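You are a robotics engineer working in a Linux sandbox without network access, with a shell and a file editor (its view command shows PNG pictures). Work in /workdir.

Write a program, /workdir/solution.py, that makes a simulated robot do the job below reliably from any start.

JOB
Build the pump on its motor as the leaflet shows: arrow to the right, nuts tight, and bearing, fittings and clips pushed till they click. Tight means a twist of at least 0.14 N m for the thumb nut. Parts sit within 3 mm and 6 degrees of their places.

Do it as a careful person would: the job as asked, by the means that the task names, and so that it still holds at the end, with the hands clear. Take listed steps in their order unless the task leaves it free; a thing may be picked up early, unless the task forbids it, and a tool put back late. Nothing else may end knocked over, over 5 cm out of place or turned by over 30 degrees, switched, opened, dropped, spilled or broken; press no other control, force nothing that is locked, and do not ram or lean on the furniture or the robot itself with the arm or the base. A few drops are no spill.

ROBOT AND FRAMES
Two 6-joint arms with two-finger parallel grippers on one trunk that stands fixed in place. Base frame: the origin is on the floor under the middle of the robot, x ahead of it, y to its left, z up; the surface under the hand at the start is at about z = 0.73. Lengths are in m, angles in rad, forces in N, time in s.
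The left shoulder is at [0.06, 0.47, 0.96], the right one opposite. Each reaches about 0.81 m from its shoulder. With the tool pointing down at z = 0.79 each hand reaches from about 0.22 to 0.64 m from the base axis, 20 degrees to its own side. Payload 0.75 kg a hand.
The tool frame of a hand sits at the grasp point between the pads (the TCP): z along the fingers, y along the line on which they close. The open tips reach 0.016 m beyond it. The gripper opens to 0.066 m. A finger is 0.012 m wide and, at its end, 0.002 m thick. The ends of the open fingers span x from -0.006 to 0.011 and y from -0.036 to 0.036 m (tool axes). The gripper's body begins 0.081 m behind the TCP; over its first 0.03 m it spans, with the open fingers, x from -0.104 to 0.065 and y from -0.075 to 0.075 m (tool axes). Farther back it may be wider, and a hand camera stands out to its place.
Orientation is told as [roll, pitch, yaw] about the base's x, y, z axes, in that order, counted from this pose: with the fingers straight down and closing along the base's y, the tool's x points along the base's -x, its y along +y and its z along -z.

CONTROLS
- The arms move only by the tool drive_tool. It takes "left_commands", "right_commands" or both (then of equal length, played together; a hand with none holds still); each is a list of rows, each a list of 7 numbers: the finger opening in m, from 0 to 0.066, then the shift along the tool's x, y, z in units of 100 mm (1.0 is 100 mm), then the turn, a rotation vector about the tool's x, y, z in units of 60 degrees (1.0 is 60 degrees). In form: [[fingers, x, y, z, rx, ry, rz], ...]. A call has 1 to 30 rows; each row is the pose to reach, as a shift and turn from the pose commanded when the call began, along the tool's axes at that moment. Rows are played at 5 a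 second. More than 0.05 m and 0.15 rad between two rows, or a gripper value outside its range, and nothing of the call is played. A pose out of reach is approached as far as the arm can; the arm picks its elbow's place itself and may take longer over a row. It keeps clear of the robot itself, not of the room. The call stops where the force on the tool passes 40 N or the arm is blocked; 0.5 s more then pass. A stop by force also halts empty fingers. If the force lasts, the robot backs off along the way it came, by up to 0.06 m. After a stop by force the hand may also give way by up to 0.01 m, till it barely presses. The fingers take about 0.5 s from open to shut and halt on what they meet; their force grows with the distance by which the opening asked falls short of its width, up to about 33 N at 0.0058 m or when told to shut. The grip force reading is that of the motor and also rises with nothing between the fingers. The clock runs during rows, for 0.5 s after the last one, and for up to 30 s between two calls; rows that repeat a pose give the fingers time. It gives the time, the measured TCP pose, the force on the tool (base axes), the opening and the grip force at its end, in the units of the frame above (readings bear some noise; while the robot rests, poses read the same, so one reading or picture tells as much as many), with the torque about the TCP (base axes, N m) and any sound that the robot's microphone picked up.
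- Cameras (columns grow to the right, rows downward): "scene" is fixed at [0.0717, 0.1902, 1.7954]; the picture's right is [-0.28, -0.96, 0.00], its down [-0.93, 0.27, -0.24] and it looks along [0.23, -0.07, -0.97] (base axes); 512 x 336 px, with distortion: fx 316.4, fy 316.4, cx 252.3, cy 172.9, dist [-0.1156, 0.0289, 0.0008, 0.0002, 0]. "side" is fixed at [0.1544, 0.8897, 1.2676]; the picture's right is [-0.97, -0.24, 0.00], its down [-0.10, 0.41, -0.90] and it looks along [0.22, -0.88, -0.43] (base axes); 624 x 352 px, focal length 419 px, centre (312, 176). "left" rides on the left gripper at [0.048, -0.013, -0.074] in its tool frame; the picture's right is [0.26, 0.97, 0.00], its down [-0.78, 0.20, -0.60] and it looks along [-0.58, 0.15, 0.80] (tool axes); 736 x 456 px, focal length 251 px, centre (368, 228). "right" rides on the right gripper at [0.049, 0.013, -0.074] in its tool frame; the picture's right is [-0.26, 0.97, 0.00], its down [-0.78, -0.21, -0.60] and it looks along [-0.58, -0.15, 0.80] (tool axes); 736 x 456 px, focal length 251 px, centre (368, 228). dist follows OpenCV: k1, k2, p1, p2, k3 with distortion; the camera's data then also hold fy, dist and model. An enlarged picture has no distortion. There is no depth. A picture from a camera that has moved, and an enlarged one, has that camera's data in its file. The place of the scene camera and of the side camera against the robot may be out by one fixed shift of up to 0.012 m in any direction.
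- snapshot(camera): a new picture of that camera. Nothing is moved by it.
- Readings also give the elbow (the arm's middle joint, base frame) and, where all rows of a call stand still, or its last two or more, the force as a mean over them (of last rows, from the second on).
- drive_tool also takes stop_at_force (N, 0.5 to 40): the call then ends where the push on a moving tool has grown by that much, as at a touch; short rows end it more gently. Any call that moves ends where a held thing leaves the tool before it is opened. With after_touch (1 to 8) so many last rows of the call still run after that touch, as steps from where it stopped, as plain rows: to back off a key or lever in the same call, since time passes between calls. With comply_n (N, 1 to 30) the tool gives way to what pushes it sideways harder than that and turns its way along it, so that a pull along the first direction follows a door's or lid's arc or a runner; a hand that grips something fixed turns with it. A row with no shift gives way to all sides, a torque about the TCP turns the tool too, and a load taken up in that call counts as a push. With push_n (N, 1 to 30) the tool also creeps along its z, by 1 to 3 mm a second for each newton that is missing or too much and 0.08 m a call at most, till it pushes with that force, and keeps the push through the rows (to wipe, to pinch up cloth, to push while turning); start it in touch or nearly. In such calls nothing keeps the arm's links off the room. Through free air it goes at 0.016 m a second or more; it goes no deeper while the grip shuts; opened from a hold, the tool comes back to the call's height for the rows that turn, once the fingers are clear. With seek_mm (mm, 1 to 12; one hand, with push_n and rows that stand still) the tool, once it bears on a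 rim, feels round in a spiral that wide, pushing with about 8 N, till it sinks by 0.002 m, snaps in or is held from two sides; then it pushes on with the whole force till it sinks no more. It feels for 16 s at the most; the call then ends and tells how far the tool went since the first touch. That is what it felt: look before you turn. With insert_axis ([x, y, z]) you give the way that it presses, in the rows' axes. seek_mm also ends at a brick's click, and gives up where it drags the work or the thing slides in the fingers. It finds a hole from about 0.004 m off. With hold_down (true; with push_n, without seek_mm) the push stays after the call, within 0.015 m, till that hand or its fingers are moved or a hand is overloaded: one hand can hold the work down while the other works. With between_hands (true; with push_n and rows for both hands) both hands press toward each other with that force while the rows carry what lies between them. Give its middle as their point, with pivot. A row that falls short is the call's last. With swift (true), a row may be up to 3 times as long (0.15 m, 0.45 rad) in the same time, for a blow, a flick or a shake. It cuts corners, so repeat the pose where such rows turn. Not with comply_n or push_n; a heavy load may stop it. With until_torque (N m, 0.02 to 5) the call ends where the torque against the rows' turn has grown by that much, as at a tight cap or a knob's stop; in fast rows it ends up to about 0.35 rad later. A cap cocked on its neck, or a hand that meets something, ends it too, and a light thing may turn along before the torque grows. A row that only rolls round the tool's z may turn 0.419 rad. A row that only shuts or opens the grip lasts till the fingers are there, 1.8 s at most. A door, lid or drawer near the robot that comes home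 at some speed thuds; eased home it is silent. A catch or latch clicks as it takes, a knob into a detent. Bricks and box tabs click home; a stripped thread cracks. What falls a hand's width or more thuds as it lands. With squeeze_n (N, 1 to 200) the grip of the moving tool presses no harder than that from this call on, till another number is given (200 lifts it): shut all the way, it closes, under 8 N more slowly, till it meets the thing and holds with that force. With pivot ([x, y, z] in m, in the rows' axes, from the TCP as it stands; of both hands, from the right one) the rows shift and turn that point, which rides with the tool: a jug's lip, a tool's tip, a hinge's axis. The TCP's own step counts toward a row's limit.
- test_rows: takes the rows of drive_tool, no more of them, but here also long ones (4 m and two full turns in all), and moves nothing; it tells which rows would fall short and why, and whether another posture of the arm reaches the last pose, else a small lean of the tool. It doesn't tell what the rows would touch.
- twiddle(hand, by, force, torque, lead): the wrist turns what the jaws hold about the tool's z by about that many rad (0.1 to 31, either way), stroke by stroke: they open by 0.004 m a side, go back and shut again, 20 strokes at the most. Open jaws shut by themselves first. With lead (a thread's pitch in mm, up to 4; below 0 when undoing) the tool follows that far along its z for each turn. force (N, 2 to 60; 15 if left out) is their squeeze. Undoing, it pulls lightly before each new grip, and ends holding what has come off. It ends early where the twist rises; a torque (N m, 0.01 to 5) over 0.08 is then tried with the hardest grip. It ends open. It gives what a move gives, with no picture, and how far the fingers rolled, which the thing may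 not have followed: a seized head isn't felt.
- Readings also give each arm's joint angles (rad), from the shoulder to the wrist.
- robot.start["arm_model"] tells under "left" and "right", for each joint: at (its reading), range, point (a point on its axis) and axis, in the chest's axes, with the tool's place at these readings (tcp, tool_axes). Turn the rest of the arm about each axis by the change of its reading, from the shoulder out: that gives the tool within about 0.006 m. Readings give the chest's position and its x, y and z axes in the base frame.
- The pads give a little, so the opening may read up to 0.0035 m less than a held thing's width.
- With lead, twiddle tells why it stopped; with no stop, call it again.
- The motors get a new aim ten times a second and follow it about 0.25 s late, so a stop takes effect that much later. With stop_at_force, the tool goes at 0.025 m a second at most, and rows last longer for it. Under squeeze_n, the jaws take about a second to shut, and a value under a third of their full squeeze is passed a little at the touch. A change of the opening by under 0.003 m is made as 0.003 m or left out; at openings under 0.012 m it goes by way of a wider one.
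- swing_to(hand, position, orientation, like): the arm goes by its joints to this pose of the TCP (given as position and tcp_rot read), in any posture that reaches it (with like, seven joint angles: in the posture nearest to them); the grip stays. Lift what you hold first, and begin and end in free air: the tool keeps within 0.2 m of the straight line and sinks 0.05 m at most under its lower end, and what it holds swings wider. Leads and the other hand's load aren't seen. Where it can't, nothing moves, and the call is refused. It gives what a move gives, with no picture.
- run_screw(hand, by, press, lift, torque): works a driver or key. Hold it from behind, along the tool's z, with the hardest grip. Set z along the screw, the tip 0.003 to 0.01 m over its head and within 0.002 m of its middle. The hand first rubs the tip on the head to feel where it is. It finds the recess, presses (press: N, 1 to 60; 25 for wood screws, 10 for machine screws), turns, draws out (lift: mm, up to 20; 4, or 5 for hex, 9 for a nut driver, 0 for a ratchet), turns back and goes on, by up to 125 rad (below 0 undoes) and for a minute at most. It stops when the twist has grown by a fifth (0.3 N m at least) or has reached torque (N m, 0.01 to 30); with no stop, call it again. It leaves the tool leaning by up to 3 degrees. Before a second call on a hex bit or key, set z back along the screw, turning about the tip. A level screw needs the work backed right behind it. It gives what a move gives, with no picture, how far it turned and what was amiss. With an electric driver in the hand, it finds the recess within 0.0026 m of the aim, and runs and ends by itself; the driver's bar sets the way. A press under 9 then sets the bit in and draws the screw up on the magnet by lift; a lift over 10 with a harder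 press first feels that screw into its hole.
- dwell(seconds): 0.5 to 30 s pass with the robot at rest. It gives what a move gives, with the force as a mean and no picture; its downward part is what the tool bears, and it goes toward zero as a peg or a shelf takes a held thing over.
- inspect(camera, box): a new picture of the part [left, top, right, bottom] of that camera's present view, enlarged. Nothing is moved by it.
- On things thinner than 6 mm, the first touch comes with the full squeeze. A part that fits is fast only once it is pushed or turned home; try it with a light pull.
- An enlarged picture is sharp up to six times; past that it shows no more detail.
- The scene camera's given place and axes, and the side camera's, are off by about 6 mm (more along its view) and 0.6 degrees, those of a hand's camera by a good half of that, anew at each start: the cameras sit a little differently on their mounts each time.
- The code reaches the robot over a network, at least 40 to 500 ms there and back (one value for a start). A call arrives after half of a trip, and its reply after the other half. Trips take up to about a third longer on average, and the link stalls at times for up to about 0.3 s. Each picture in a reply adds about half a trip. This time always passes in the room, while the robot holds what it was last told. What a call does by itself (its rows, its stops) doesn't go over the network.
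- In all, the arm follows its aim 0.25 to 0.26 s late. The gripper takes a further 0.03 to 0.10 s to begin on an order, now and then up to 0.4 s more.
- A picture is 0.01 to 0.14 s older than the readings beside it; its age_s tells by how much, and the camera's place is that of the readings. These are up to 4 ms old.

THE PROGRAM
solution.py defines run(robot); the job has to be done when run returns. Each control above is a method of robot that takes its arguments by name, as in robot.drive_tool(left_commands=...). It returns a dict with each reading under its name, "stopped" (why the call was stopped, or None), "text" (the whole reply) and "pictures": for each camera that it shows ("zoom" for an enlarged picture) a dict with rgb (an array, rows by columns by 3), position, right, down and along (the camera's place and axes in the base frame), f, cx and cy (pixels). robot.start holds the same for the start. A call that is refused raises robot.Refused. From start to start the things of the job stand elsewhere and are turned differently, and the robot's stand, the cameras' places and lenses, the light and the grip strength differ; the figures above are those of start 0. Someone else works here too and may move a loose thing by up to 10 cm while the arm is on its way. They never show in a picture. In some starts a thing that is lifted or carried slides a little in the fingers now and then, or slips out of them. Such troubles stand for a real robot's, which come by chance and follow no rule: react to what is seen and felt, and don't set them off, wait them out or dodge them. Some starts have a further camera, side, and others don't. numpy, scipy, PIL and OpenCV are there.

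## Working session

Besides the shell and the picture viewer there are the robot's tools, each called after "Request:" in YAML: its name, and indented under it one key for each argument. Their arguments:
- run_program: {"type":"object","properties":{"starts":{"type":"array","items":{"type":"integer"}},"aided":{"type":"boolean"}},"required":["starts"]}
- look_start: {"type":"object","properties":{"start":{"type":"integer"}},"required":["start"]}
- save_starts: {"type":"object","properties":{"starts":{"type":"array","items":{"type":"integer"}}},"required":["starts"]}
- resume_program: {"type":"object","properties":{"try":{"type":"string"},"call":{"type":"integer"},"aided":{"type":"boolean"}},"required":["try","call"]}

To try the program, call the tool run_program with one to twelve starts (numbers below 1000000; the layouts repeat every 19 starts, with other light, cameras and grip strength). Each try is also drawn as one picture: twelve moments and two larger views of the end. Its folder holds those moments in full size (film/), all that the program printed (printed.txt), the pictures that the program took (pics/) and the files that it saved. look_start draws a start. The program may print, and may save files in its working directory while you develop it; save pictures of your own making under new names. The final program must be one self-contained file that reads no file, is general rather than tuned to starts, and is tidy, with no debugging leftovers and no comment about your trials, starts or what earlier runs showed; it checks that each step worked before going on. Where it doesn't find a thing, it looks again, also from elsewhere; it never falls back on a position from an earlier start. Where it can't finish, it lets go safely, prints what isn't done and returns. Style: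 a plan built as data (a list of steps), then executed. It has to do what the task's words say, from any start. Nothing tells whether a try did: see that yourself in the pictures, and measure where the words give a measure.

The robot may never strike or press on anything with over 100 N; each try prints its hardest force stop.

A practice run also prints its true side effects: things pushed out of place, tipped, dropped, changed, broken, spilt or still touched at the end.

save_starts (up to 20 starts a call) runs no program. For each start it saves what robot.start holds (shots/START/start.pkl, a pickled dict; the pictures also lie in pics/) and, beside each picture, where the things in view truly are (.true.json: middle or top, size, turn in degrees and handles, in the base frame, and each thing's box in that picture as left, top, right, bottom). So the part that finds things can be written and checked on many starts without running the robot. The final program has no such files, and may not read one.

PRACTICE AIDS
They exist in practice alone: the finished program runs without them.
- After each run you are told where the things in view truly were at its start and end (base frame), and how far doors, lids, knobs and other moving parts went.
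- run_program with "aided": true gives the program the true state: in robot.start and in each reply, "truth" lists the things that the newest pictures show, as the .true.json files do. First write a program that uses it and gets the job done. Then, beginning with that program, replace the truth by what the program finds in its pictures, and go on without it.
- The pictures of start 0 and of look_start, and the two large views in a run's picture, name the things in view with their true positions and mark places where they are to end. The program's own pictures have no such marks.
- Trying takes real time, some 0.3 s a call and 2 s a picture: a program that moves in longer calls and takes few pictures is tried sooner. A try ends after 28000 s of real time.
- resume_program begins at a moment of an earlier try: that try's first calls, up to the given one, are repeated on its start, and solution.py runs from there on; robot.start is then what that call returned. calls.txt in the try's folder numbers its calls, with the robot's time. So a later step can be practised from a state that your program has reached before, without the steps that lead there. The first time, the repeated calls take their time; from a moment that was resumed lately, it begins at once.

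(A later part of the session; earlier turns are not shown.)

```bash
cd /workdir && cat src/f_parts.py && cat dev/x_t.py && cat dev/t100.py && cat dev/env.py && cat dev/hook.py
```

```text
# ---------------------------------------------------------------- kinds of things

ROUND = 24
GRIP_OVERRUN = 0.0003


def spins(count):
    return np.array([turn(2 * np.pi * k / count * Z) for k in range(count)])


def hoop(radius, z, count=16):
    return np.column_stack([circle(radius, count), np.full(count, z)]) * MM


class Mark:
    """A patch of colour that tells a thing from itself turned round, and the mix of channels that shows it."""

    def __init__(self, marked, plain, mix, reverse):
        self.patches, self.mix, self.reverse = (marked, plain), mix, reverse

    def evidence(self, shape, pose, view, blockers):
        eye, tones = view.pose[:3, 3], []
        for patch, share in zip(self.patches, (0.5, 0.2)):
            points = apply(pose, patch[~shape.hides(patch, apply(inv(pose), eye), -0.06 * MM)])
            points = points[~blockers.hides(points, eye, 0.8 * MM) & view.holds(view.project(points)[0])]
            if len(points) < 3:
                return 0.0
            tones.append(np.quantile(np.log(view.colours(points) + 6) @ self.mix, share))
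        return tones[0] - tones[1] - 0.5


WINGS = np.array([(x, s * y, 30) for x, y in ((5, 4.5), (5, 6.5), (7, 5), (9, 4.6)) for s in (-1, 1)]) * MM
ARROW = Mark(WINGS, WINGS * (-1, 1, 1), (0, 3, 0), turn(np.pi * Z))
BLACK_END = Mark(np.vstack([hoop(2.5, 18), hoop(4.3, 17.5)]),
                 np.vstack([hoop(6, 5), hoop(6, 12), hoop(5.4, 17)]), (-1.6, 1.6, 0), shift(z=0.018) @ turn(np.pi * X))


class Kind:
    """A model with its tints against the wood, its symmetry about z, the sides that it may lie on, and the
    pinches by which it is held and pushed."""

    def __init__(self, name, shape, tints, folds, downs, pinches=(), pushes=(), mass=0.01, squash=None, mark=None):
        self.name, self.shape, self.tints, self.folds = name, shape, np.reshape(tints, (-1, 2)), folds
        self.mass, self.squash, self.mark = mass, squash, mark
        self.gripped = shape.narrowed(1 - (squash + GRIP_OVERRUN) / pinches[0].width) if squash else shape
        self.vertices, self.cloud = shape.vertices(), shape.cloud(0.003)
        self.middle = (self.vertices.min(axis=0) + self.vertices.max(axis=0)) / 2
        self.radius = np.linalg.norm(self.vertices - self.middle, axis=1).max()
        self.rests, size = [self.rest(down) for down in downs], np.ptp(self.vertices, axis=0)
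        self.is_flat, self.is_plate = size[1] > 1.8 * size[2], size[1] > 0.05
        ways = [(pinch, way) for pinch in pinches for way in ((1, -1) if folds % 2 or pinch.line[2] else (1,))]
        self.grasps = [Grasp(pinch, lean, way) for pinch, way in ways for lean in self.leans(pinch, way, 7.5)]
        self.makeshifts = [Grasp(pinch, lean, way, aside) for pinch, way in ways
                           for lean in self.leans(pinch, way, 3.75) for aside in (0, -0.003, 0.003)]
        self.pushes = [Grasp(pinch, lean, push=True) for pinch in pushes for lean in np.arange(-67.5, 68, 7.5) * DEG]

    def leans(self, pinch, way, step):
        """The leans at which the fingers pass whatever stands out beyond the pinch."""
        proud = self.cloud[np.abs((self.cloud - pinch.point) @ pinch.line) > pinch.width / 2 + 0.002]
        jaws = fingers(pinch.width)
        return [lean for lean in np.arange(-180, 180, step) * DEG
                if not len(proud) or jaws.clearance(apply(Grasp(pinch, lean, way).pose, proud)) > 0.0015]

    def rest(self, down):
        """The pose on a level surface through the origin, with that side down and the middle over it."""
        pose = frame(align(down, -Z))
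        return moved(pose, -np.append(apply(pose, self.middle)[:2], apply(pose, self.vertices)[:, 2].min()))

    def lies(self, fallen):
        """The rests to be looked for, each with its odds. A flat thing lies on its edge or back only after a fall."""
        if self.is_flat:
            return [(self.rests[0], 1), *((rest, 0.78) for rest in self.rests[1:] if fallen)]
        return [(rest, 0.96 ** rank) for rank, rest in enumerate(self.rests)]

    def yaws(self, rest):
        """The distinct ways to turn the resting thing about the vertical."""
        count = 24 // self.folds if abs(rest[2, 2]) > 0.9 else 24
        return spins(24)[:count]

    def settled(self, pose, ground):
        """The resting pose nearest to this one, on a surface of that height."""
        rest = max(self.rests, key=lambda rest: self.likeness(rest, pose))
        twin = max(spins(self.folds), key=lambda twin: (rest @ twin)[2, :3] @ pose[2, :3])
        level = frame(align(pose[:3, :3] @ (rest @ twin)[2, :3], Z) @ pose[:3, :3])
        return moved(level, np.append((apply(pose, self.middle) - apply(level, self.middle))[:2], ground + rest[2, 3]))

    def twin(self, pose, like):
        """The pose, turned within the kind's symmetry to be as near as can be to another."""
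        relative = pose[:3, :3].T @ like[:3, :3]
        angle = np.arctan2(relative[1, 0] - relative[0, 1], relative[0, 0] + relative[1, 1])
        pitch = 2 * np.pi / self.folds
        return pose @ turn((angle if self.folds == ROUND else round(angle / pitch) * pitch) * Z)

    def likeness(self, rest, pose):
        return ((rest @ spins(self.folds))[:, 2, :3] @ pose[2, :3]).max()

    def is_reversed(self, pose, view, blockers):
        if not self.mark:
            return False
        own, other = (self.mark.evidence(self.shape, p, view, blockers) for p in (pose, pose @ self.mark.reverse))
        log("   mark", self.name, round(own, 2), round(other, 2))
        return other > own + 0.2

    def resembles(self, tint):
        return any(norm(tint - own) < 0.2 + 0.35 * norm(own) for own in self.tints)


class Pinch:
    """Where the fingertips go on a part, their closing line and their opening (in mm), what that costs, and how
    much more if the part is to be seated so."""

    def __init__(self, point, line, width, cost=0.0, clumsy=0.0):
        self.point, self.line, self.width = np.multiply(point, MM), unit(line), width * MM
        self.cost, self.clumsy = cost, clumsy


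class Grasp:
    """A pinch at a lean: the part's pose in the tool's frame. The part may be nearer to one finger, and askew
    between them, till they shut and `square` it."""

    def __init__(self, pinch, lean, way=1, aside=0.0, skew=0.0, push=False):
        self.tip = TIP + push * np.sign(lean) * 0.005 * X + aside * Y
        axes = align(Y, way * pinch.line) @ rot(-lean * Y) @ FINGERS_DOWN @ rot(skew * X)
        self.pose = inv(frame(axes, pinch.point - axes @ self.tip))
        self.square = shift(*TIP) @ turn(skew * X) @ shift(*-TIP)
        self.width, self.clumsy, self.lean = pinch.width, pinch.clumsy, lean
        self.cost = pinch.cost + 3 * push * lean ** 2 + 100 * abs(aside) + 3 * abs(skew)


class Thing:
    """A thing and its pose: in the base frame on the table, in the motor's frame on the pump, and in the
    tool's frame, with its width between the fingers, in a hand."""

    def __init__(self, kind, pose, width=None):
        self.kind, self.pose, self.width, self.cost = kind, pose, width, 0
        self.anchor, self.sure, self.unseen = None, True, 0

    def middle(self):
        return apply(self.pose, self.kind.middle)

    def is_perched(self):
        """Whether the loose thing lies on top of the pump."""
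        return bool(self.middle()[2] > MOTOR_FOOT + 0.08)


GREY, BRASS = (-0.16, 0.23), (0.08, -0.42)
BEARING = Kind("bearing", bearing_shape(), [(0.03, 0.06), (0.15, -0.12), GREY], ROUND, [-Z, X],
               [Pinch(5 * Z, X, 29), Pinch(7 * Z, X, 29, 0.2)], [Pinch(17 * Z, X, 12)], mass=0.04)
HOUSING = Kind("bearing housing", plate_shape(0, 22, [17.2], [17.2], [(0, 0)]), GREY, 4, [-Z, X],
               [Pinch(9 * Z, X, 58)], [Pinch(25 * Z, X, 44)], mass=0.08)
DIAPHRAGM = Kind("diaphragm", diaphragm_shape(), (0.17, -0.34), 4, [-Z, X - 0.1 * Z, Z],
                 [Pinch(6 * Z, X, 58), Pinch(2.4 * Z, X, 28.6, 0.5, np.inf)], [Pinch(14 * Z, X + Y, 10)], squash=0.0015)
VALVE_PLATE = Kind("valve plate", plate_shape(0, 12, [2.8], [6.32]), GREY, 4, [-Z, X, Z],
                   [Pinch(4.5 * Z, X, 58), Pinch(6.5 * Z, X, 58, 0.2)], [Pinch(15 * Z, X + Y, 10)], mass=0.04)
CARTRIDGE = Kind("cartridge", cartridge_shape(), (0.45, 0.05), ROUND, [-Z, X, Z],
                 [Pinch(12 * Z, X, 12), Pinch(6 * Z, X, 12, 3, np.inf)], [Pinch(21 * Z, X, 2)], mark=BLACK_END)
COVER = Kind("cover", cover_shape(), GREY, 1, [-Z, Y, -Y, Z],
             [Pinch(14 * Z, Y, 58), *(Pinch((0, y, 15), X, 58, 1.5, np.inf) for y in (-19, 19))],
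             [Pinch(33 * Z, X, 10), Pinch(33 * Z, Y, 10)], mass=0.08, mark=ARROW)
KNURL = Pinch(7.5 * Z, X, 20)
NUT = Kind("thumb nut", nut_shape(), BRASS, ROUND, [-Z, X, Z, 4.2 * X - 4 * Z], [KNURL], mass=0.02)
FITTING = Kind("fitting", fitting_shape(), GREY, 6, [X], [Pinch(24 * Z, X, 24)], [Pinch(33 * Z, X, 17.5)])
CLIP = Kind("clip", clip_shape(), (-0.64, 0.77), 2, [Y, -Z, X, Z],
            [Pinch(27 * Z, X, 28, clumsy=6), Pinch(26 * Z, Y, 13), Pinch(29 * Z, Y, 13, 0.4),
             Pinch((11.5, 0, 17), Z, 34, 1.5, np.inf), Pinch(22 * Z, X, 28, 2, np.inf)], [Pinch(37 * Z, X, 17)])
HOLDER = Kind("holder", holder_shape(), (-0.33, 0.42), 4, [-Z])
KINDS = (BEARING, HOUSING, DIAPHRAGM, VALVE_PLATE, CARTRIDGE, COVER, NUT, FITTING, CLIP, HOLDER)
def run(robot):
    w,_=restore(Proxy(robot),f'/workdir/runs/079_start53/state_setback1.pkl')
    do(w,PLAN[7:8],10)
exec(open('/workdir/dev/env.py').read())
for f,xy in (('079_start53/state_valve_plate',(.544,-.166)),):
    w=state(f'/workdir/runs/{f}.pkl'); th=min(w.bench.of_kind(CARTRIDGE),key=lambda t:norm(t.middle()[:2]-xy)); th.pose[:3,3]=w.errors.motor()[:3,3]+(.034,.034,.008)
    for z in (12,14):
      for skew in (0,15,22,30):
        gs=[Grasp(Pinch(z*Z,X,12),l*DEG,1,a,s*skew*DEG) for l in np.arange(-60,61,7.5) for a in (0,-.003,.003) for s in (1,-1)]
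        t=time.time()
        try: leg=w.makeshift(th,gs)
        except Setback: print(z,skew,'none'); w.bench.things.append(th); continue
        ob=w.bench.obstacles(th)
        print(z,skew,round(time.time()-t),leg.arm.side,leg.pick[:3,2].round(2),leg.pick[:3,1].round(2),round(leg.grasp.lean/DEG),leg.grasp.tip[1],[round(float(1000*w.bench.clearance(leg.arm,moved(leg.pick,d*leg.back+h*Z),.022,ob)),1) for d,h in [(0,0),(.01,0),(.02,0),(.04,0),(.06,0),(.06,.05)]],discomfort(leg.arm,leg.pick).round(2))
import glob,sys,pickle,os,json,time
for _f in sorted(glob.glob('/workdir/src/*.py')):
    exec(compile(open(_f).read(),_f,'exec'),globals())
np.set_printoptions(precision=3,suppress=True,linewidth=170)
sys.path.insert(0,'/workdir/dev')
from mont import mont
def draw(view,items,gamma=0.7,blockers=None):
    im=(255*(view.rgb[:,:,::-1]/255.)**gamma).astype(np.uint8).copy()
    for shape,pose in items:
        t=Trace(shape,pose,view,blockers).search(3)
        if not len(t.points): continue
        m,w=t.misses(pose,1.5)
        for p,ww in zip(t.pixels,w):
            cv2.circle(im,(int(p[0]*16),int(p[1]*16)),20,(0,255,0) if ww>0.3 else (255,0,255),-1,cv2.LINE_AA,4)
    return im
def loadlog(n):
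    d=glob.glob(f'/workdir/runs/{n:03d}_*')[0]
    return pickle.load(open(d+'/log.pkl','rb'))
def zooms(log): return [r['pictures']['zoom'] for n,k,r in log if n=='inspect']
def fitparams(build,params,free,views,poses,cov,iters=4,reach=(12,8,5,3,3),blockers=None,sig=2.0):
    """joint fit of shape parameters and one pose per view"""
    params=dict(params); p0=dict(params); pri=list(poses); poses=list(poses); hold=np.linalg.inv(cov)
    for R in reach:
        sh=build(**params); alts=[build(**{**params,k:params[k]+1e-3}) for k in free]
        n=len(free); N=n+6*len(views)
        data=[]
        for v,P in zip(views,poses):
            t=Trace(sh,P,v,blockers,spacing=3).search(R); eye=apply(inv(P),v.pose[:3,3])
            base=sh.outline(eye)[0]
            D=np.array([(a.outline(eye)[0][t.index]-t.points)/1e-3 if len(a.outline(eye)[0])==len(base) else 0*t.points for a in alts]).reshape(n,len(t.index),3)
            data.append((t,t.points.copy(),D))
        dp=np.zeros(n)
        for scale in np.geomspace(.6*R,max(.25*R,.8),6):
            H=np.zeros((N,N)); g=np.zeros(N); H[:n,:n]+=np.eye(n)/sig**2; g[:n]+=np.array([p0[k]-params[k] for k in free]-dp)/sig**2
            for i,(t,pts,D) in enumerate(data):
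                t.points=pts+np.tensordot(dp,D,1); P=poses[i]
                m,w=t.misses(P,scale); J=t.jacobian(P); Jp=np.einsum('ij,kij->ik',J[:,:3]@P[:3,:3],D)
                A=np.zeros((len(m),N)); A[:,:n]=Jp; A[:,n+6*i:n+6*i+6]=J
                H+=(A.T*w)@A/scale**2; g+=(A.T*w)@m/scale**2
                s=slice(n+6*i,n+6*i+6); H[s,s]+=hold; g[s]+=hold@gap(pri[i],P)
            d=np.linalg.solve(H,g); dp+=d[:n]
            poses=[moved(P,d[n+6*i:n+6*i+6]) for i,P in enumerate(poses)]
        for k,x in zip(free,dp): params[k]+=x
    sd=np.sqrt(np.diag(np.linalg.inv(H))[:n])
    print(', '.join(f'{k}={params[k]:.2f}({s:.2f})' for k,s in zip(free,sd)))
    return params,poses
def fitgen(items,p,free,sig,reach=(12,8,5,3,3),blockers=None,verbose=True):
    """items(p)->[(shape,pose,view)]; numeric fit of the named parameters"""
    p=dict(p); p0=dict(p); s=np.array([sig.get(k,2.) if isinstance(sig,dict) else sig for k in free])
    for R in reach:
        base=items(p); alts=[items({**p,k:p[k]+1e-3}) for k in free]; data=[]
        for i,(sh,P,v) in enumerate(base):
            t=Trace(sh,P,v,blockers,spacing=3).search(R)
            if not len(t.points): continue
            J=np.zeros((len(t.points),len(free))); n0=len(sh.outline(apply(inv(P),v.pose[:3,3]))[0])
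            for j,a in enumerate(alts):
                sh2,P2,v2=a[i]; o=sh2.outline(apply(inv(P2),v2.pose[:3,3]))[0]
                if len(o)==n0: J[:,j]=((v2.project(apply(P2,o[t.index]))[0]-t.pixels)*t.normals).sum(1)/1e-3
            data.append((t,P,J,t.offsets.copy()))
        dp=np.zeros(len(free))
        for scale in np.geomspace(.6*R,max(.25*R,.8),7):
            H=np.diag(1/s**2); g=(np.array([p0[k]-p[k] for k in free])-dp)/s**2; W=[]
            for t,P,J,o in data:
                t.offsets=o-(J@dp)[:,None]; m,w=t.misses(P,scale); H=H+(J.T*w)@J/scale**2; g=g+(J.T*w)@m/scale**2; W.append(w.mean())
            dp+=np.linalg.solve(H,g)
        for k,x in zip(free,dp): p[k]+=x
    sd=np.sqrt(np.diag(np.linalg.inv(H)))
    if verbose: print(', '.join(f'{k}={p[k]:.2f}({x:.2f})' for k,x in zip(free,sd)),'| support',np.round(W,2))
    return p
def P6(p,n): return frame(rot(np.array([p[n+k] for k in 'abc'])*DEG),np.array([p[n+k] for k in 'xyz'])*MM)
def scatter(xs,ys,title='',size=(310,230),cols=None,lines=False):
    im=np.full((size[1],size[0],3),255,np.uint8); xs=np.asarray(xs,float); ys=np.asarray(ys,float)
    x0,x1,y0,y1=xs.min(),xs.max()+1e-9,ys.min(),ys.max()+1e-9
    P=lambda x,y:(int(10+(x-x0)/(x1-x0)*(size[0]-20)),int(size[1]-10-(y-y0)/(y1-y0)*(size[1]-35)))
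    cv2.line(im,P(0,y0),P(0,y1),(200,200,200)); cv2.line(im,P(x0,0),P(x1,0),(200,200,200))
    for k,(x,y) in enumerate(zip(xs,ys)):
        cv2.circle(im,P(x,y),2,cols[k] if cols is not None else (0,0,0),-1)
        if lines and k: cv2.line(im,P(xs[k-1],ys[k-1]),P(x,y),(150,150,150))
    cv2.putText(im,f'{title} x[{x0:.1f},{x1:.1f}] y[{y0:.1f},{y1:.1f}]',(3,12),0,.38,(0,0,180),1); cv2.rectangle(im,(0,0),size,(0,0,0))
    return im
def note(*a): pass
def keep_scan(*a): pass
log=print
def bends(*a): pass
def tr(*a): return []
KK=np.array([1000]*3+[57.3]*3)
def unpack(p):
    v=object.__new__(View); v.__dict__.update(rgb=cv2.imdecode(p[0],1),f=p[1],centre=p[2],pose=p[3],size=np.array([736,456]),cache={}); return v
def truth(s):
    out={}
    for f in glob.glob(f'/workdir/shots/{s%19}/pics/*.true.json'):
        for t in json.load(open(f))['things']: out[(t['name'],tuple(t['centre']))]=t
    return list(out.values())
def pic(run,n):
    f=glob.glob(f'/workdir/runs/{run}/pics/{n:03d}_*.png')[0]; d=json.load(open(f[:-3]+'json')); d['rgb']=cv2.imread(f)[:,:,::-1].copy()
    return d
KN={k.name:k for k in KINDS}
def trace_move(*a): pass
def state(path):
    class R: pass
    d=pickle.load(open(path,'rb')); r=R(); r.start=d['start']; w=Workshop(r); T=lambda t:t and Thing(KN[t[0]],t[1],t[2])
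    w.errors.__dict__.update(d['E']); w.bench.things=[T(t) for t in d['things']]; w.bench.nearest=d.get('nearest',.25); w.eyes.built={k:T(t) for k,t in d['built'].items()}; w.eyes.rebuild()
    if d['leaflet']: w.bench.furnish(Shape().solid(d['leaflet'][0]/MM))
    for a,x in zip(w.arms,d['arms']): a.friction.__dict__.update(x['fr']); a.aim,a.jaws,a.camera,a.held=x['aim'],x['jaws'],x['camera'],T(x['held']); a.joints=a.aim-a.friction.offset(a.aim); a.opening=a.held.width if a.held else a.jaws
    return w
def on_pump(w,run,n,shape=None):
    """view posed in the motor frame"""
    v=View(pic(run,n)); M=w.errors.motor()
    f=locate(shape or w.eyes.pump,[v],[moved(M,(0,0,0,*t)) for t in tilts(4*DEG)],spread(.03,5*DEG),.04,tries=6)
    return v.placed(inv(f.pose)@v.pose),f.support
def setback(w,e): print('SETBACK',e)
_th={}
def picfor(run,n):
    """number of the picture behind fit n"""
    small=lambda im:cv2.resize(im,(46,28),interpolation=cv2.INTER_AREA).astype(np.float32)
    cache=f'/workdir/runs/{run}/thumbs.pkl'
    if run not in _th:
        if os.path.exists(cache): _th[run]=pickle.load(open(cache,'rb'))
        else:
            _th[run]={int(os.path.basename(f).split('_')[0]):small(255*(cv2.imread(f)/255.)**.7) for f in glob.glob(f'/workdir/runs/{run}/pics/*.png') if 'scene' not in f and 'side' not in f}
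            pickle.dump(_th[run],open(cache,'wb'))
    t=small(cv2.imread(glob.glob(f'/workdir/runs/{run}/fits/{n:04d}_*')[0]))
    return min(_th[run],key=lambda k:np.median(np.abs(_th[run][k]-t))+.2*np.abs(_th[run][k]-t).mean())
import os,pickle,time,sys,json
sys.path.insert(0,'/workdir/dev')
np.set_printoptions(precision=2,suppress=True,linewidth=200)
KK=np.array([1000]*3+[57.3]*3)
_out=open('out.txt','w'); _t0=time.time(); _calls=[0]
def log(*a):
    print(f'[{_calls[0]} {time.time()-_t0:.0f}s]',*a,file=_out); _out.flush()
def draw(view,items,gamma=0.7,blockers=None):
    im=(255*(view.rgb[:,:,::-1]/255.)**gamma).astype(np.uint8).copy()
    for shape,pose in items:
        t=Trace(shape,pose,view,blockers).search(3)
        if not len(t.points): continue
        m,w=t.misses(pose,1.5)
        for p,ww in zip(t.pixels,w): cv2.circle(im,(int(p[0]*16),int(p[1]*16)),18,(0,255,0) if ww>0.3 else (255,0,255),-1,cv2.LINE_AA,4)
    return im
_n=[0]
def drawfit(fit,name):
    os.makedirs('fits',exist_ok=True); t=fit.traces[0]; im=(255*(t.view.rgb[:,:,::-1]/255.)**.7).astype(np.uint8).copy()
    if len(t.points):
        w=t.misses(fit.pose,1.5)[1]
        for p,ww in zip(t.view.project(apply(fit.pose,t.points))[0],w): cv2.circle(im,(int(p[0]*16),int(p[1]*16)),18,(0,255,0) if ww>0.3 else (255,0,255),-1,cv2.LINE_AA,4)
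    _n[0]+=1; f=f'fits/{_n[0]:04d}_{name}.jpg'; cv2.putText(im,f'{_n[0]} {name} s={fit.support:.2f} z={fit.surprise:.1f}',(4,448),0,.6,(0,255,255),2); cv2.imwrite(f,im,[1,88]); return _n[0]
class Proxy:
    truth=[]
    def __init__(s,r): s._r=r; s.start=s.first=r.start; s.Refused=r.Refused; s.last=r.start
    def __getattr__(s,n):
        f=getattr(s._r,n)
        def g(**k):
            _calls[0]+=1; r=f(**k)
            if 'truth' in r: s.truth=r['truth']
            extra=[x for x in r if 'sound' in x or 'hear' in x]
            for l in r.get("text","").split("\n"):
                if "out of reach" in l: log("   ROBOT SHORT",l)
            if r.get('stopped') or extra: log('   ROBOT',n,r.get('stopped'),[(x,r[x]) for x in extra])
            s.last=r; return r
        return g
def pack(v): return (cv2.imencode('.jpg',v.rgb,[1,97,cv2.IMWRITE_JPEG_SAMPLING_FACTOR,cv2.IMWRITE_JPEG_SAMPLING_FACTOR_444])[1],v.f,v.centre,v.pose)
def keep_scan(g,marked):
    os.makedirs('fits',exist_ok=True); _n[0]+=1
    px,d=g.view.project(GRID); im=(255*(sample(g.view.rgb,px)[:,:,::-1]/255.)**.7).astype(np.uint8); im[~g.view.holds(px)|(d<.05)]=0
    im=np.ascontiguousarray(im); cv2.drawContours(im,cv2.findContours(marked,cv2.RETR_LIST,cv2.CHAIN_APPROX_NONE)[0],-1,(0,255,0),1)
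    cv2.imwrite(f'fits/{_n[0]:04d}_scan.jpg',im[::-1,::-1],[1,88]); log('scan',_n[0],g.wood)
def note(name,fit): log(name,drawfit(fit,name),f's={fit.support:.2f} z={fit.surprise:.1f} n={fit.count}',fit.pose[:3,3]*1000)
def start_no(): return int(os.getcwd().split('start')[-1].split('_')[0])
def true_things():
    import glob; out={}
    for f in glob.glob(f'/workdir/shots/{start_no()%19}/pics/*.true.json'):
        for t in json.load(open(f))['things']: out[(t['name'],tuple(t['centre']))]=t
    return list(out.values())
def check_things(things):
    left=list(things)
    for t in true_things():
        c=np.array(t['centre']); near=[x for x in left if norm((x.middle()-c)[:2])<.02 and x.kind is not HOLDER]
        if not near: log('MISSING',t['name'],c); continue
        x=min(near,key=lambda x:norm(x.middle()-c)); left.remove(x)
        tilt=angle_between(x.pose[:3,2],Z)/DEG
        log('ok ' if x.kind.name.split()[-1] in t['name'] and abs(tilt-t['tilt'])<20 else 'WRONG',t['name'],x.kind.name,(x.middle()-c)*1000,t['tilt'],round(tilt))
    for x in left: log('EXTRA',x.kind.name,x.middle()*1000)
KN={k.name:k for k in KINDS}
def save(w,tag,extra=None):
    T=lambda t:t and (t.kind.name,t.pose,t.width)
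    d=dict(start=w.robot.first,calls=_calls[0],nearest=w.bench.nearest,E=w.errors.__dict__,things=[T(t) for t in w.bench.things],built={k:T(t) for k,t in w.eyes.built.items()},
           leaflet=w.bench.furniture.hulls[1:],arms=[dict(fr={k:v for k,v in a.friction.__dict__.items() if k!='linkage'},aim=a.aim,jaws=a.jaws,camera=a.camera,held=T(a.held)) for a in w.arms],extra=extra)
    pickle.dump(d,open(f'state_{tag}.pkl','wb')); log('SAVED',tag,'call',_calls[0],'clock',w.robot.last.get('clock'))
def restore(robot,path):
    d=pickle.load(open(path,'rb')); now=robot.start; robot.start=robot.first=d['start']; w=Workshop(robot); _calls[0]=d['calls']
    T=lambda t:t and Thing(KN[t[0]],t[1],t[2])
    w.errors.__dict__.update(d['E']); w.bench.things=[T(t) for t in d['things']]; w.bench.nearest=d.get('nearest',.25); w.eyes.built={k:T(t) for k,t in d['built'].items()}; w.eyes.rebuild()
    if d['leaflet']: w.bench.furnish(Shape().solid(d['leaflet'][0]/MM))
    for a,x in zip(w.arms,d['arms']):
        a.friction.__dict__.update(x['fr']); a.aim,a.jaws,a.camera,a.held=x['aim'],x['jaws'],x['camera'],T(x['held'])
        if 'left_opening' in now: a.read(now)
    if 'left_opening' not in now:
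        r=robot.dwell(seconds=.5); [a.read(r) for a in w.arms]
    return w,d['extra']
def zoom(w,name,cam='side',point=None,r=.06):
    p=w.robot.first['pictures'].get(cam)
    if p is None: return
    v=View(p); px,d=v.project(apply(w.errors.motor(),.12*Z) if point is None else point); h=max(r*v.f/d,v.size[1]/12); hw=h*v.size[0]/v.size[1]
    px=np.clip(px,(hw,h),v.size-(hw,h)); z=w.robot.inspect(camera=cam,box=[int(x) for x in(px[0]-hw,px[1]-h,px[0]+hw,px[1]+h)])['pictures']['zoom']
    _n[0]+=1; cv2.imwrite(f'fits/{_n[0]:04d}_{cam}_{name}.jpg',(255*(np.asarray(z['rgb'])[:,:,::-1]/255.)**.7).astype(np.uint8)); log('zoom',_n[0],name)
os.makedirs('fits',exist_ok=True)
VERBOSE=[False]
def trace_move(arm,goal,before,way):
    if VERBOSE[0]:
        J=arm.linkage.jacobian(arm.joints); f=lambda v:' '.join(f'{x:6.1f}' for x in v*1000)
        log('   want',f(goal-before),'| over',f(arm.joints-goal),'| mm',f(J[:3]@(arm.joints-goal)),'| E',f(arm.friction.state[:3]),'| mu',arm.friction.state[18:])
_sb=[0]
def setback(w,e):
    _sb[0]+=1; log('SETBACK',e)
    if not isinstance(e,Setback):
        import traceback; log('CRASH',traceback.format_exc())
    try: zoom(w,'setback'); save(w,f'setback{_sb[0]}')
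    except Exception as x: log('nosave',x)
def tr(w,name='nut',z=.85):
    return [(x['centre'],x['yaw'],x['tilt']) for x in getattr(w.robot,'truth',[]) if name in x['name'] and x['centre'][2]>z]
def bends(arm):
    tau=-arm.linkage.jacobian(arm.joints).T@np.append(arm.force,arm.torque); d=arm.aim-arm.joints-arm.friction.offset(arm.joints)
    log('   BEND',(d*1000).round(),'tau',tau.round(2),'F',arm.force.round(1),arm.torque)
```

```bash
cd /workdir && cat src/g_arm.py && cat src/a_head.py && cat src/n_plan.py
```

```text
# ---------------------------------------------------------------- moving an arm

FRICTION_BAND = np.array([4.5, 2.0, 7.0, 2.5, 3.0, 6.5]) * 1e-3
REST_SCATTER = np.array([1.5, 2.0, 2.0, 3.0, 3.0, 3.0]) * 1e-3
STIFFNESS = np.array([88.0, 220.0, 220.0, 55.0, 100.0, 45.0])
END_ROOM = np.array([0.1, 0.025, 0.025, 0.1, 0.067, 0.1])
ROW_SHIFT, ROW_TURN, ASTRAY = 0.045, 0.135, 0.25
PUSH_SHARES = (0.4, 0.7, 1, 1, 1, 0.6, 0.3)


class Friction:
    """A Kalman filter over what keeps the joints short of their aims: the offset of the commanded pose,
    a drifting rest, each joint's friction, the shoulder's friction under load, and weights that sag."""

    COMMAND, DRIFT, BAND, LOAD = slice(0, 6), slice(6, 12), slice(12, 19), 22

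    def __init__(self, linkage, joints):
        self.linkage = linkage
        self.state = np.concatenate([np.zeros(12), FRICTION_BAND, [0.27, 0.5, 0.76, 0.05, 0]])
        self.cov = np.diag([*[0] * 6, *REST_SCATTER, *0.2 * FRICTION_BAND, 0.05, 0.2, 0.2, 0.06, 0]) ** 2
        self.bounds = np.outer((0.4, 1.7), self.state[self.BAND])
        self.lose_command(joints)

    def reset(self, index, value, deviation):
        self.state[index], self.cov[index], self.cov[:, index] = value, 0, 0
        index = np.arange(len(self.state))[index]
        self.cov[index, index] = np.square(deviation)

    def lose_command(self, joints):
        self.anchor = self.linkage.forward(joints)[0][:3, 3]
        self.reset(self.COMMAND, 0, [0.006] * 3 + [0.015] * 3)

    def doubt(self):
        """Makes the next rest count for more."""
        self.cov[self.DRIFT, self.DRIFT] += np.diag(0.9 * REST_SCATTER) ** 2

    def bear(self, mass):
        self.reset(self.LOAD, mass, 0.5 * mass)

    def rows(self, joints, way):
        tool, points, axes = self.linkage.forward(joints)
        weights = 9.81 * np.array([(np.cross(place - points, Z) * axes).sum(axis=1) * (np.arange(6) < last)
                                   for place, last in ((points[2], 2), (points[4], 3), (tool[:3, 3], 6))]).T
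        weights /= STIFFNESS[:, None]
        lever = np.eye(6)
        lever[:3, 3:] = -cross_matrix(tool[:3, 3] - self.anchor)
        command = np.linalg.pinv(self.linkage.jacobian(joints), 0.005) @ lever
        loaded = way * np.eye(6)[1] * abs(weights[1] @ (0.8, 1.0, 0.5 + self.state[self.LOAD]))
        return np.column_stack([-command, np.eye(6), np.eye(6) * way, loaded, weights, weights[:, 2]])

    def offset(self, joints, way=0):
        return self.rows(joints, way) @ self.state

    def learn(self, joints, miss, travel, way, distance):
        """Takes in a rest: `travel` is how far each joint has gone since it last turned round."""
        self.cov[self.DRIFT, self.DRIFT] += np.diag(REST_SCATTER * min(0.2 + 2 * distance, 1)) ** 2
        sliding = (np.abs(way) == 1) & (travel * way > 0.002)
        rows = self.rows(joints, np.where(np.abs(travel) > 0.002, np.sign(travel), way))
        doubt = rows @ self.cov @ rows.T + np.diag(REST_SCATTER ** 2 * np.where(sliding, 1, 4))
        miss = miss - rows @ self.state
        doubt *= np.sqrt(max(miss @ np.linalg.solve(doubt, miss) / 60, 1))
        gain = self.cov @ rows.T @ np.linalg.inv(doubt)
        self.state += gain @ miss
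        self.cov -= gain @ rows @ self.cov
        self.state[self.BAND] = np.clip(self.state[self.BAND], *self.bounds)


class Errors:
    """A Kalman filter over what the readings miss: each arm's joint offsets, play and tool mount, and
    the motor's pose."""

    PLAY = np.array([2.5, 1.5, 1.5, 2.0, 2.0, 2.0]) * 1e-3
    MOTOR = slice(36, 42)

    def __init__(self):
        arm = [0.015, 0.007, 0.007, 0.06, 0.06, 0.06, *self.PLAY, *[0.001] * 3, *[0.005] * 3]
        self.cov = np.diag(arm + arm + [0.1, 0.1, 0.001, 0.002, 0.002, 0.04]) ** 2
        self.state, self.motor_guess = np.zeros(42), shift(0.45, 0, MOTOR_FOOT)

    def block(self, side, k):
        first = 18 * HANDS.index(side) + 6 * k
        return slice(first, first + 6)

    def joints(self, side):
        return self.state[self.block(side, 0)] + self.state[self.block(side, 1)]

    def mount(self, side):
        return moved(np.eye(4), self.state[self.block(side, 2)])

    def motor(self):
        return moved(self.motor_guess, self.state[self.MOTOR])

    def loosen(self, side, travel):
        """After a move the play seen before it says less."""
        play, kept = self.block(side, 1), 0.9 * np.exp(-np.abs(travel) / 0.06)
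        self.state[play] *= kept
        self.cov[play] *= kept[:, None]
        self.cov[:, play] *= kept
        self.cov[play, play] += np.diag((1 - kept ** 2) * self.PLAY ** 2)

    def slope(self, arm, point, on_motor):
        """How each error would seem to move a thing at that point, as the arm's camera sees it."""
        tool, slope, lever = arm.tool(), np.zeros((6, 42)), np.eye(6)
        lever[:3, 3:] = -cross_matrix(point - tool[:3, 3])
        slope[:, self.block(arm.side, 0)] = slope[:, self.block(arm.side, 1)] = arm.linkage.jacobian(arm.posture())
        slope[:, self.block(arm.side, 2)] = np.kron(np.eye(2), tool[:3, :3])
        slope = -lever @ slope
        if on_motor:
            slope[:, self.MOTOR] = np.eye(6)
            slope[:3, 39:] = -cross_matrix(point - self.motor()[:3, 3])
        return slope

    def update(self, slope, prior_cov, step, cov):
        """Takes in a fit that moved by `step` from its prior and left the covariance `cov`."""
        gain = self.cov @ slope.T @ np.linalg.inv(prior_cov)
        change = gain @ step
        self.state += change
        self.cov += np.diag((0.04 * change) ** 2) - gain @ (prior_cov - cov) @ gain.T


class Arm:
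    """One arm, driven by its joints. `errors` holds what sight has shown to be wrong in its readings."""

    def __init__(self, robot, side, errors):
        self.robot, self.side, self.errors = robot, side, errors
        self.linkage = Linkage(robot.start["arm_model"][side], robot.start["chest position"])
        self.outward, self.clicks, self.jaws = np.sign(self.linkage.shoulder[1]), 0, WIDEST
        self.read(robot.start)
        self.friction = Friction(self.linkage, self.joints)
        self.aim = self.joints + self.friction.offset(self.joints)
        self.picture = View(robot.start["pictures"][side])
        self.camera = inv(self.linkage.forward(self.joints)[0]) @ self.picture.pose
        self.held, self.slipped = None, False

    def read(self, reply):
        def get(name):
            return reply[f"{self.side}_{name}"]
        self.joints, self.opening = np.array(get("joint angles"))[JOINTS], get("opening")
        self.force = np.array(reply.get(f"{self.side}_mean force") or get("wrist_force"))
        self.torque = np.array(get("torque"))
        self.clicks += ("snap" in str(reply.get("heard"))) - ("pop" in str(reply.get("heard")))

    def posture(self):
        return self.joints + self.errors.joints(self.side)

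    def tool_at(self, posture):
        return self.linkage.forward(posture)[0] @ self.errors.mount(self.side)

    def tool(self):
        return self.tool_at(self.posture())

    def limits(self):
        return self.linkage.limits.T + self.errors.joints(self.side)

    def posture_for(self, tool):
        """The posture for each pose, with every joint kept short of its ends."""
        low, high = self.limits()
        return np.clip(self.linkage.solve(tool @ inv(self.errors.mount(self.side))), low + END_ROOM, high - END_ROOM)

    def send(self, aims, jaws=None):
        """Plays the joint aims, one a row; tells why the robot stopped, if it did."""
        before, stopped = self.joints, None
        self.jaws = self.jaws if jaws is None else jaws
        for first in range(0, len(aims), 30):
            origin = inv(self.linkage.forward(self.aim)[0])
            steps = [origin @ self.linkage.forward(aim)[0] for aim in aims[first:first + 30]]
            rows = [[float(v) for v in (self.jaws, *step[:3, 3] * 10, *rotvec(step) / (60 * DEG))] for step in steps]
            reply = self.robot.drive_tool(**{f"{self.side}_commands": rows})
            self.read(reply)
            self.aim = aims[first + len(rows) - 1]
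            short = "out of reach" in reply["text"] or np.abs(self.joints - self.aim).max() > ASTRAY
            stopped = reply["stopped"] or ("a row fell short" if short else None)
            if stopped:
                log("   STOP", stopped, self.joints, self.aim)
                self.slipped |= "left the tool" in stopped
                self.lose_aim()
                break
        self.errors.loosen(self.side, self.joints - before)
        return stopped

    def lose_aim(self):
        """After a stop the robot aims at about where the arm is."""
        self.friction.lose_command(self.joints)
        self.aim = self.joints + self.friction.offset(self.joints)

    def unbend(self, position):
        """Goes by its joints, fingers down: in a straight move a stretched elbow may fold the wrong way."""
        like = np.insert(self.linkage.solve(frame(FINGERS_DOWN, position)), 2, 0).tolist()
        self.read(self.robot.swing_to(hand=self.side, position=list(position), orientation=[0, 0, 0], like=like))
        self.lose_aim()

    def spaced(self, aims):
        """The aims, with rows put between those that lie too far apart."""
        rows = [self.aim]
        for aim in aims:
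            start, count = rows[-1], 0
            while True:
                count += 1
                part = [start + (aim - start) * k / count for k in range(count + 1)]
                poses = [self.linkage.forward(q)[0] for q in part]
                steps = [gap(b, a) for a, b in zip(poses, poses[1:])]
                if all(norm(s[:3]) < ROW_SHIFT and norm(s[3:]) < ROW_TURN for s in steps):
                    break
            rows += part[1:]
        return rows[1:]

    def follow(self, postures, free=True, settle=3):
        """Goes through the postures, each joint led by its friction, and comes to rest at the last."""
        if np.isnan(postures).any():
            raise Setback("out of reach")
        before, shown = self.joints, self.errors.joints(self.side)
        goals = np.array(postures) - shown
        aims, way, turned = [], np.zeros(6), before
        for step, goal in zip(np.diff([before, *goals], axis=0), goals):
            turned = np.where(way * step < 0, goal - step, turned)
            way = np.clip(np.where(way * step < 0, 0, way) + step / 0.001, -1, 1)
            aims.append(goal + self.friction.offset(goal, way))
        rows = self.spaced(aims + aims[-1:] * settle + [goals[-1] + self.friction.offset(goals[-1])])
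        stopped = self.send(rows)
        trace_move(self, goals[-1], before, way)
        if free and not stopped:
            self.friction.learn(self.joints, aims[-1] - self.joints, self.joints - turned, way,
                                norm(self.joints - before))
        return stopped

    def line(self, start, end, pace):
        """Postures on the straight way between two tool poses, `pace` metres apart."""
        step = gap(end, start)
        count = int(np.ceil(max(norm(step[:3]), 0.2 * norm(step[3:]), 1e-9) / pace))
        postures = self.posture_for(np.array([blend(start, end, (k + 1) / count) for k in range(count)]))
        if np.isnan(postures).any():
            raise Setback("out of reach")
        return postures

    def glide(self, tool, pace=0.008, free=True):
        return self.follow(self.line(self.tool(), tool, pace), free)

    def press(self, force, point, tool, stir=0.0):
        """Leans on a point with that force, a share of which may circle sideways, and eases off again so that a
        click falls within the call. Each joint aims beyond its place by what the force bends it back."""
        posture = self.posture_for(tool)
        if np.isnan(posture).any():
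            raise Setback("out of reach")
        forces = np.outer(PUSH_SHARES, force)
        if stir:
            sideways = circle(stir * norm(force), 8) @ align(Z, force)[:, :2].T
            forces = np.insert(forces, 3, force + np.tile(sideways, (2, 1)), axis=0)
        loads = np.hstack([forces, np.cross(point - self.tool_at(posture)[:3, 3], forces)])
        rest = posture - self.errors.joints(self.side)
        return self.send(self.spaced([rest + bend + self.friction.offset(rest, np.clip(bend / 0.003, -1, 1))
                                      for bend in loads @ self.linkage.jacobian(posture) / STIFFNESS]))

    def ease(self, kept=0.0):
        """Takes any push off the hand, where it stands, but for the share that is to be kept."""
        rest = (1 - kept) * (self.joints + self.friction.offset(self.joints)) + kept * self.aim
        if np.abs(rest - self.aim).max() > 0.008:
            self.send(self.spaced([(rest + self.aim) / 2, rest, rest]))

    def grip(self, width):
        self.send([self.aim] * 3, np.clip(width, 0, WIDEST))

    def carry(self, thing):
        """Notes what the hand holds from now on, if anything."""
        self.held, self.slipped = thing, False
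        self.friction.bear(thing.kind.mass if thing else 0)

    def has_lost(self):
        """Whether the part has left the fingers: they close after a hard one, but not after a soft one."""
        return bool(self.held and (self.opening < 0.6 * self.held.width or self.held.kind.squash and self.slipped))

    def look(self, points=None, margin=0.01, most=5.0):
        """A picture of the hand's camera, enlarged round the points; its pose is in the tool's frame."""
        if points is None:
            return View(self.robot.snapshot(camera=self.side)["pictures"][self.side], self.camera)
        pixels, depth = self.picture.placed(self.tool() @ self.camera).project(points)
        size = self.picture.size
        pad = (margin * self.picture.f / depth)[:, None]
        low, high = np.clip((pixels - pad).min(axis=0), 0, size), np.clip((pixels + pad).max(axis=0), 0, size)
        half = size / 2 * np.clip(((high - low) / size).max(), 1 / most, 1)
        middle = np.clip((low + high) / 2, half, size - half)
        window = [int(round(v)) for v in (*(middle - half), *(middle + half))]
        return View(self.robot.inspect(camera=self.side, box=window)["pictures"]["zoom"], self.camera)
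"""Builds the quad pump on its motor.

The arms' readings are too rough for the fits of the job, so every grasp and every joint is
steered by sight: edge models of the parts are fitted to the hand cameras' pictures.
"""
import contextlib
import itertools

import cv2
import numpy as np
from scipy.spatial import ConvexHull, cKDTree
from scipy.spatial.transform import Rotation

MM = 0.001
DEG = np.pi / 180
X, Y, Z = np.eye(3)
HANDS = ("left", "right")
TABLE = 0.73
MOTOR_FOOT = TABLE + 0.002


class Setback(Exception):
    """Something didn't go as meant; the step may be tried again."""

    weight = 1


class Impasse(Setback):
    """A setback that trying again will hardly mend."""

    weight = 3


TROUBLES = (Setback, ValueError, ArithmeticError, LookupError, RuntimeError, cv2.error)
# ---------------------------------------------------------------- the plan

CARTRIDGES = [Step(f"cartridge {k + 1}", CARTRIDGE, Pressing, "valve plate", (*bore, 4), 8, 0.9)
              for k, bore in enumerate(BORES[[0, 1, 3, 2]])]
NUTS = [Step(f"thumb nut {k + 1}", NUT, Turning, None, (*STUDS[stud], 158), 9, 0.8)
        for k, stud in enumerate((0, 2, 1, 3))]

# A step that comes up a second time goes over a part that its neighbours may have loosened.
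PLAN = [
    Step("bearing", BEARING, Clicking, None, (0, 0, 90), 11, 0.8),
    Step("bearing housing", HOUSING, Joint, None, (0, 0, 90), 77, 1.1),
    Step("diaphragm", DIAPHRAGM, Draping, None, (0, 0, 105), 55, 1.1),
    Step("valve plate", VALVE_PLATE, Joint, None, (0, 0, 116), 51, 1.1),
    *CARTRIDGES,
    *CARTRIDGES[:-1],
    Step("cover", COVER, Joint, None, (0, 0, 128), 39, 1.1, rot(-90 * DEG * Z)),
    *NUTS,
    *NUTS,
    *(Step(f"fitting {k + 1}", FITTING, Clicking, "cover", (30 * s, 0, 15), 10, 0.7, align(Z, s * X), (0, 30))
      for k, s in enumerate((1, -1))),
    *(Step(f"clip {k + 1}", CLIP, Clicking, "cover", (40 * s, 0, 6), 13, 0.5, rot(90 * DEG * Z))
      for k, s in enumerate((1, -1))),
]


def run(robot):
    shop, waiting = Workshop(robot), list(PLAN)
    try:
        shop.persist(shop.calibrate)
        shop.persist(shop.survey)
        while waiting:
            joint = waiting[0].joint(shop, waiting[0])
            shop.persist(joint.work, joint.recover)
            print(f"Fitted: {waiting.pop(0).name}")
    except Setback as trouble:
        print(f"Stopped, as {trouble}. Not done: {', '.join(step.name for step in waiting)}")
    try:
        shop.persist(shop.stand_down, patience=3)
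    except Setback as trouble:
        print(f"The hands aren't clear, as {trouble}")
```

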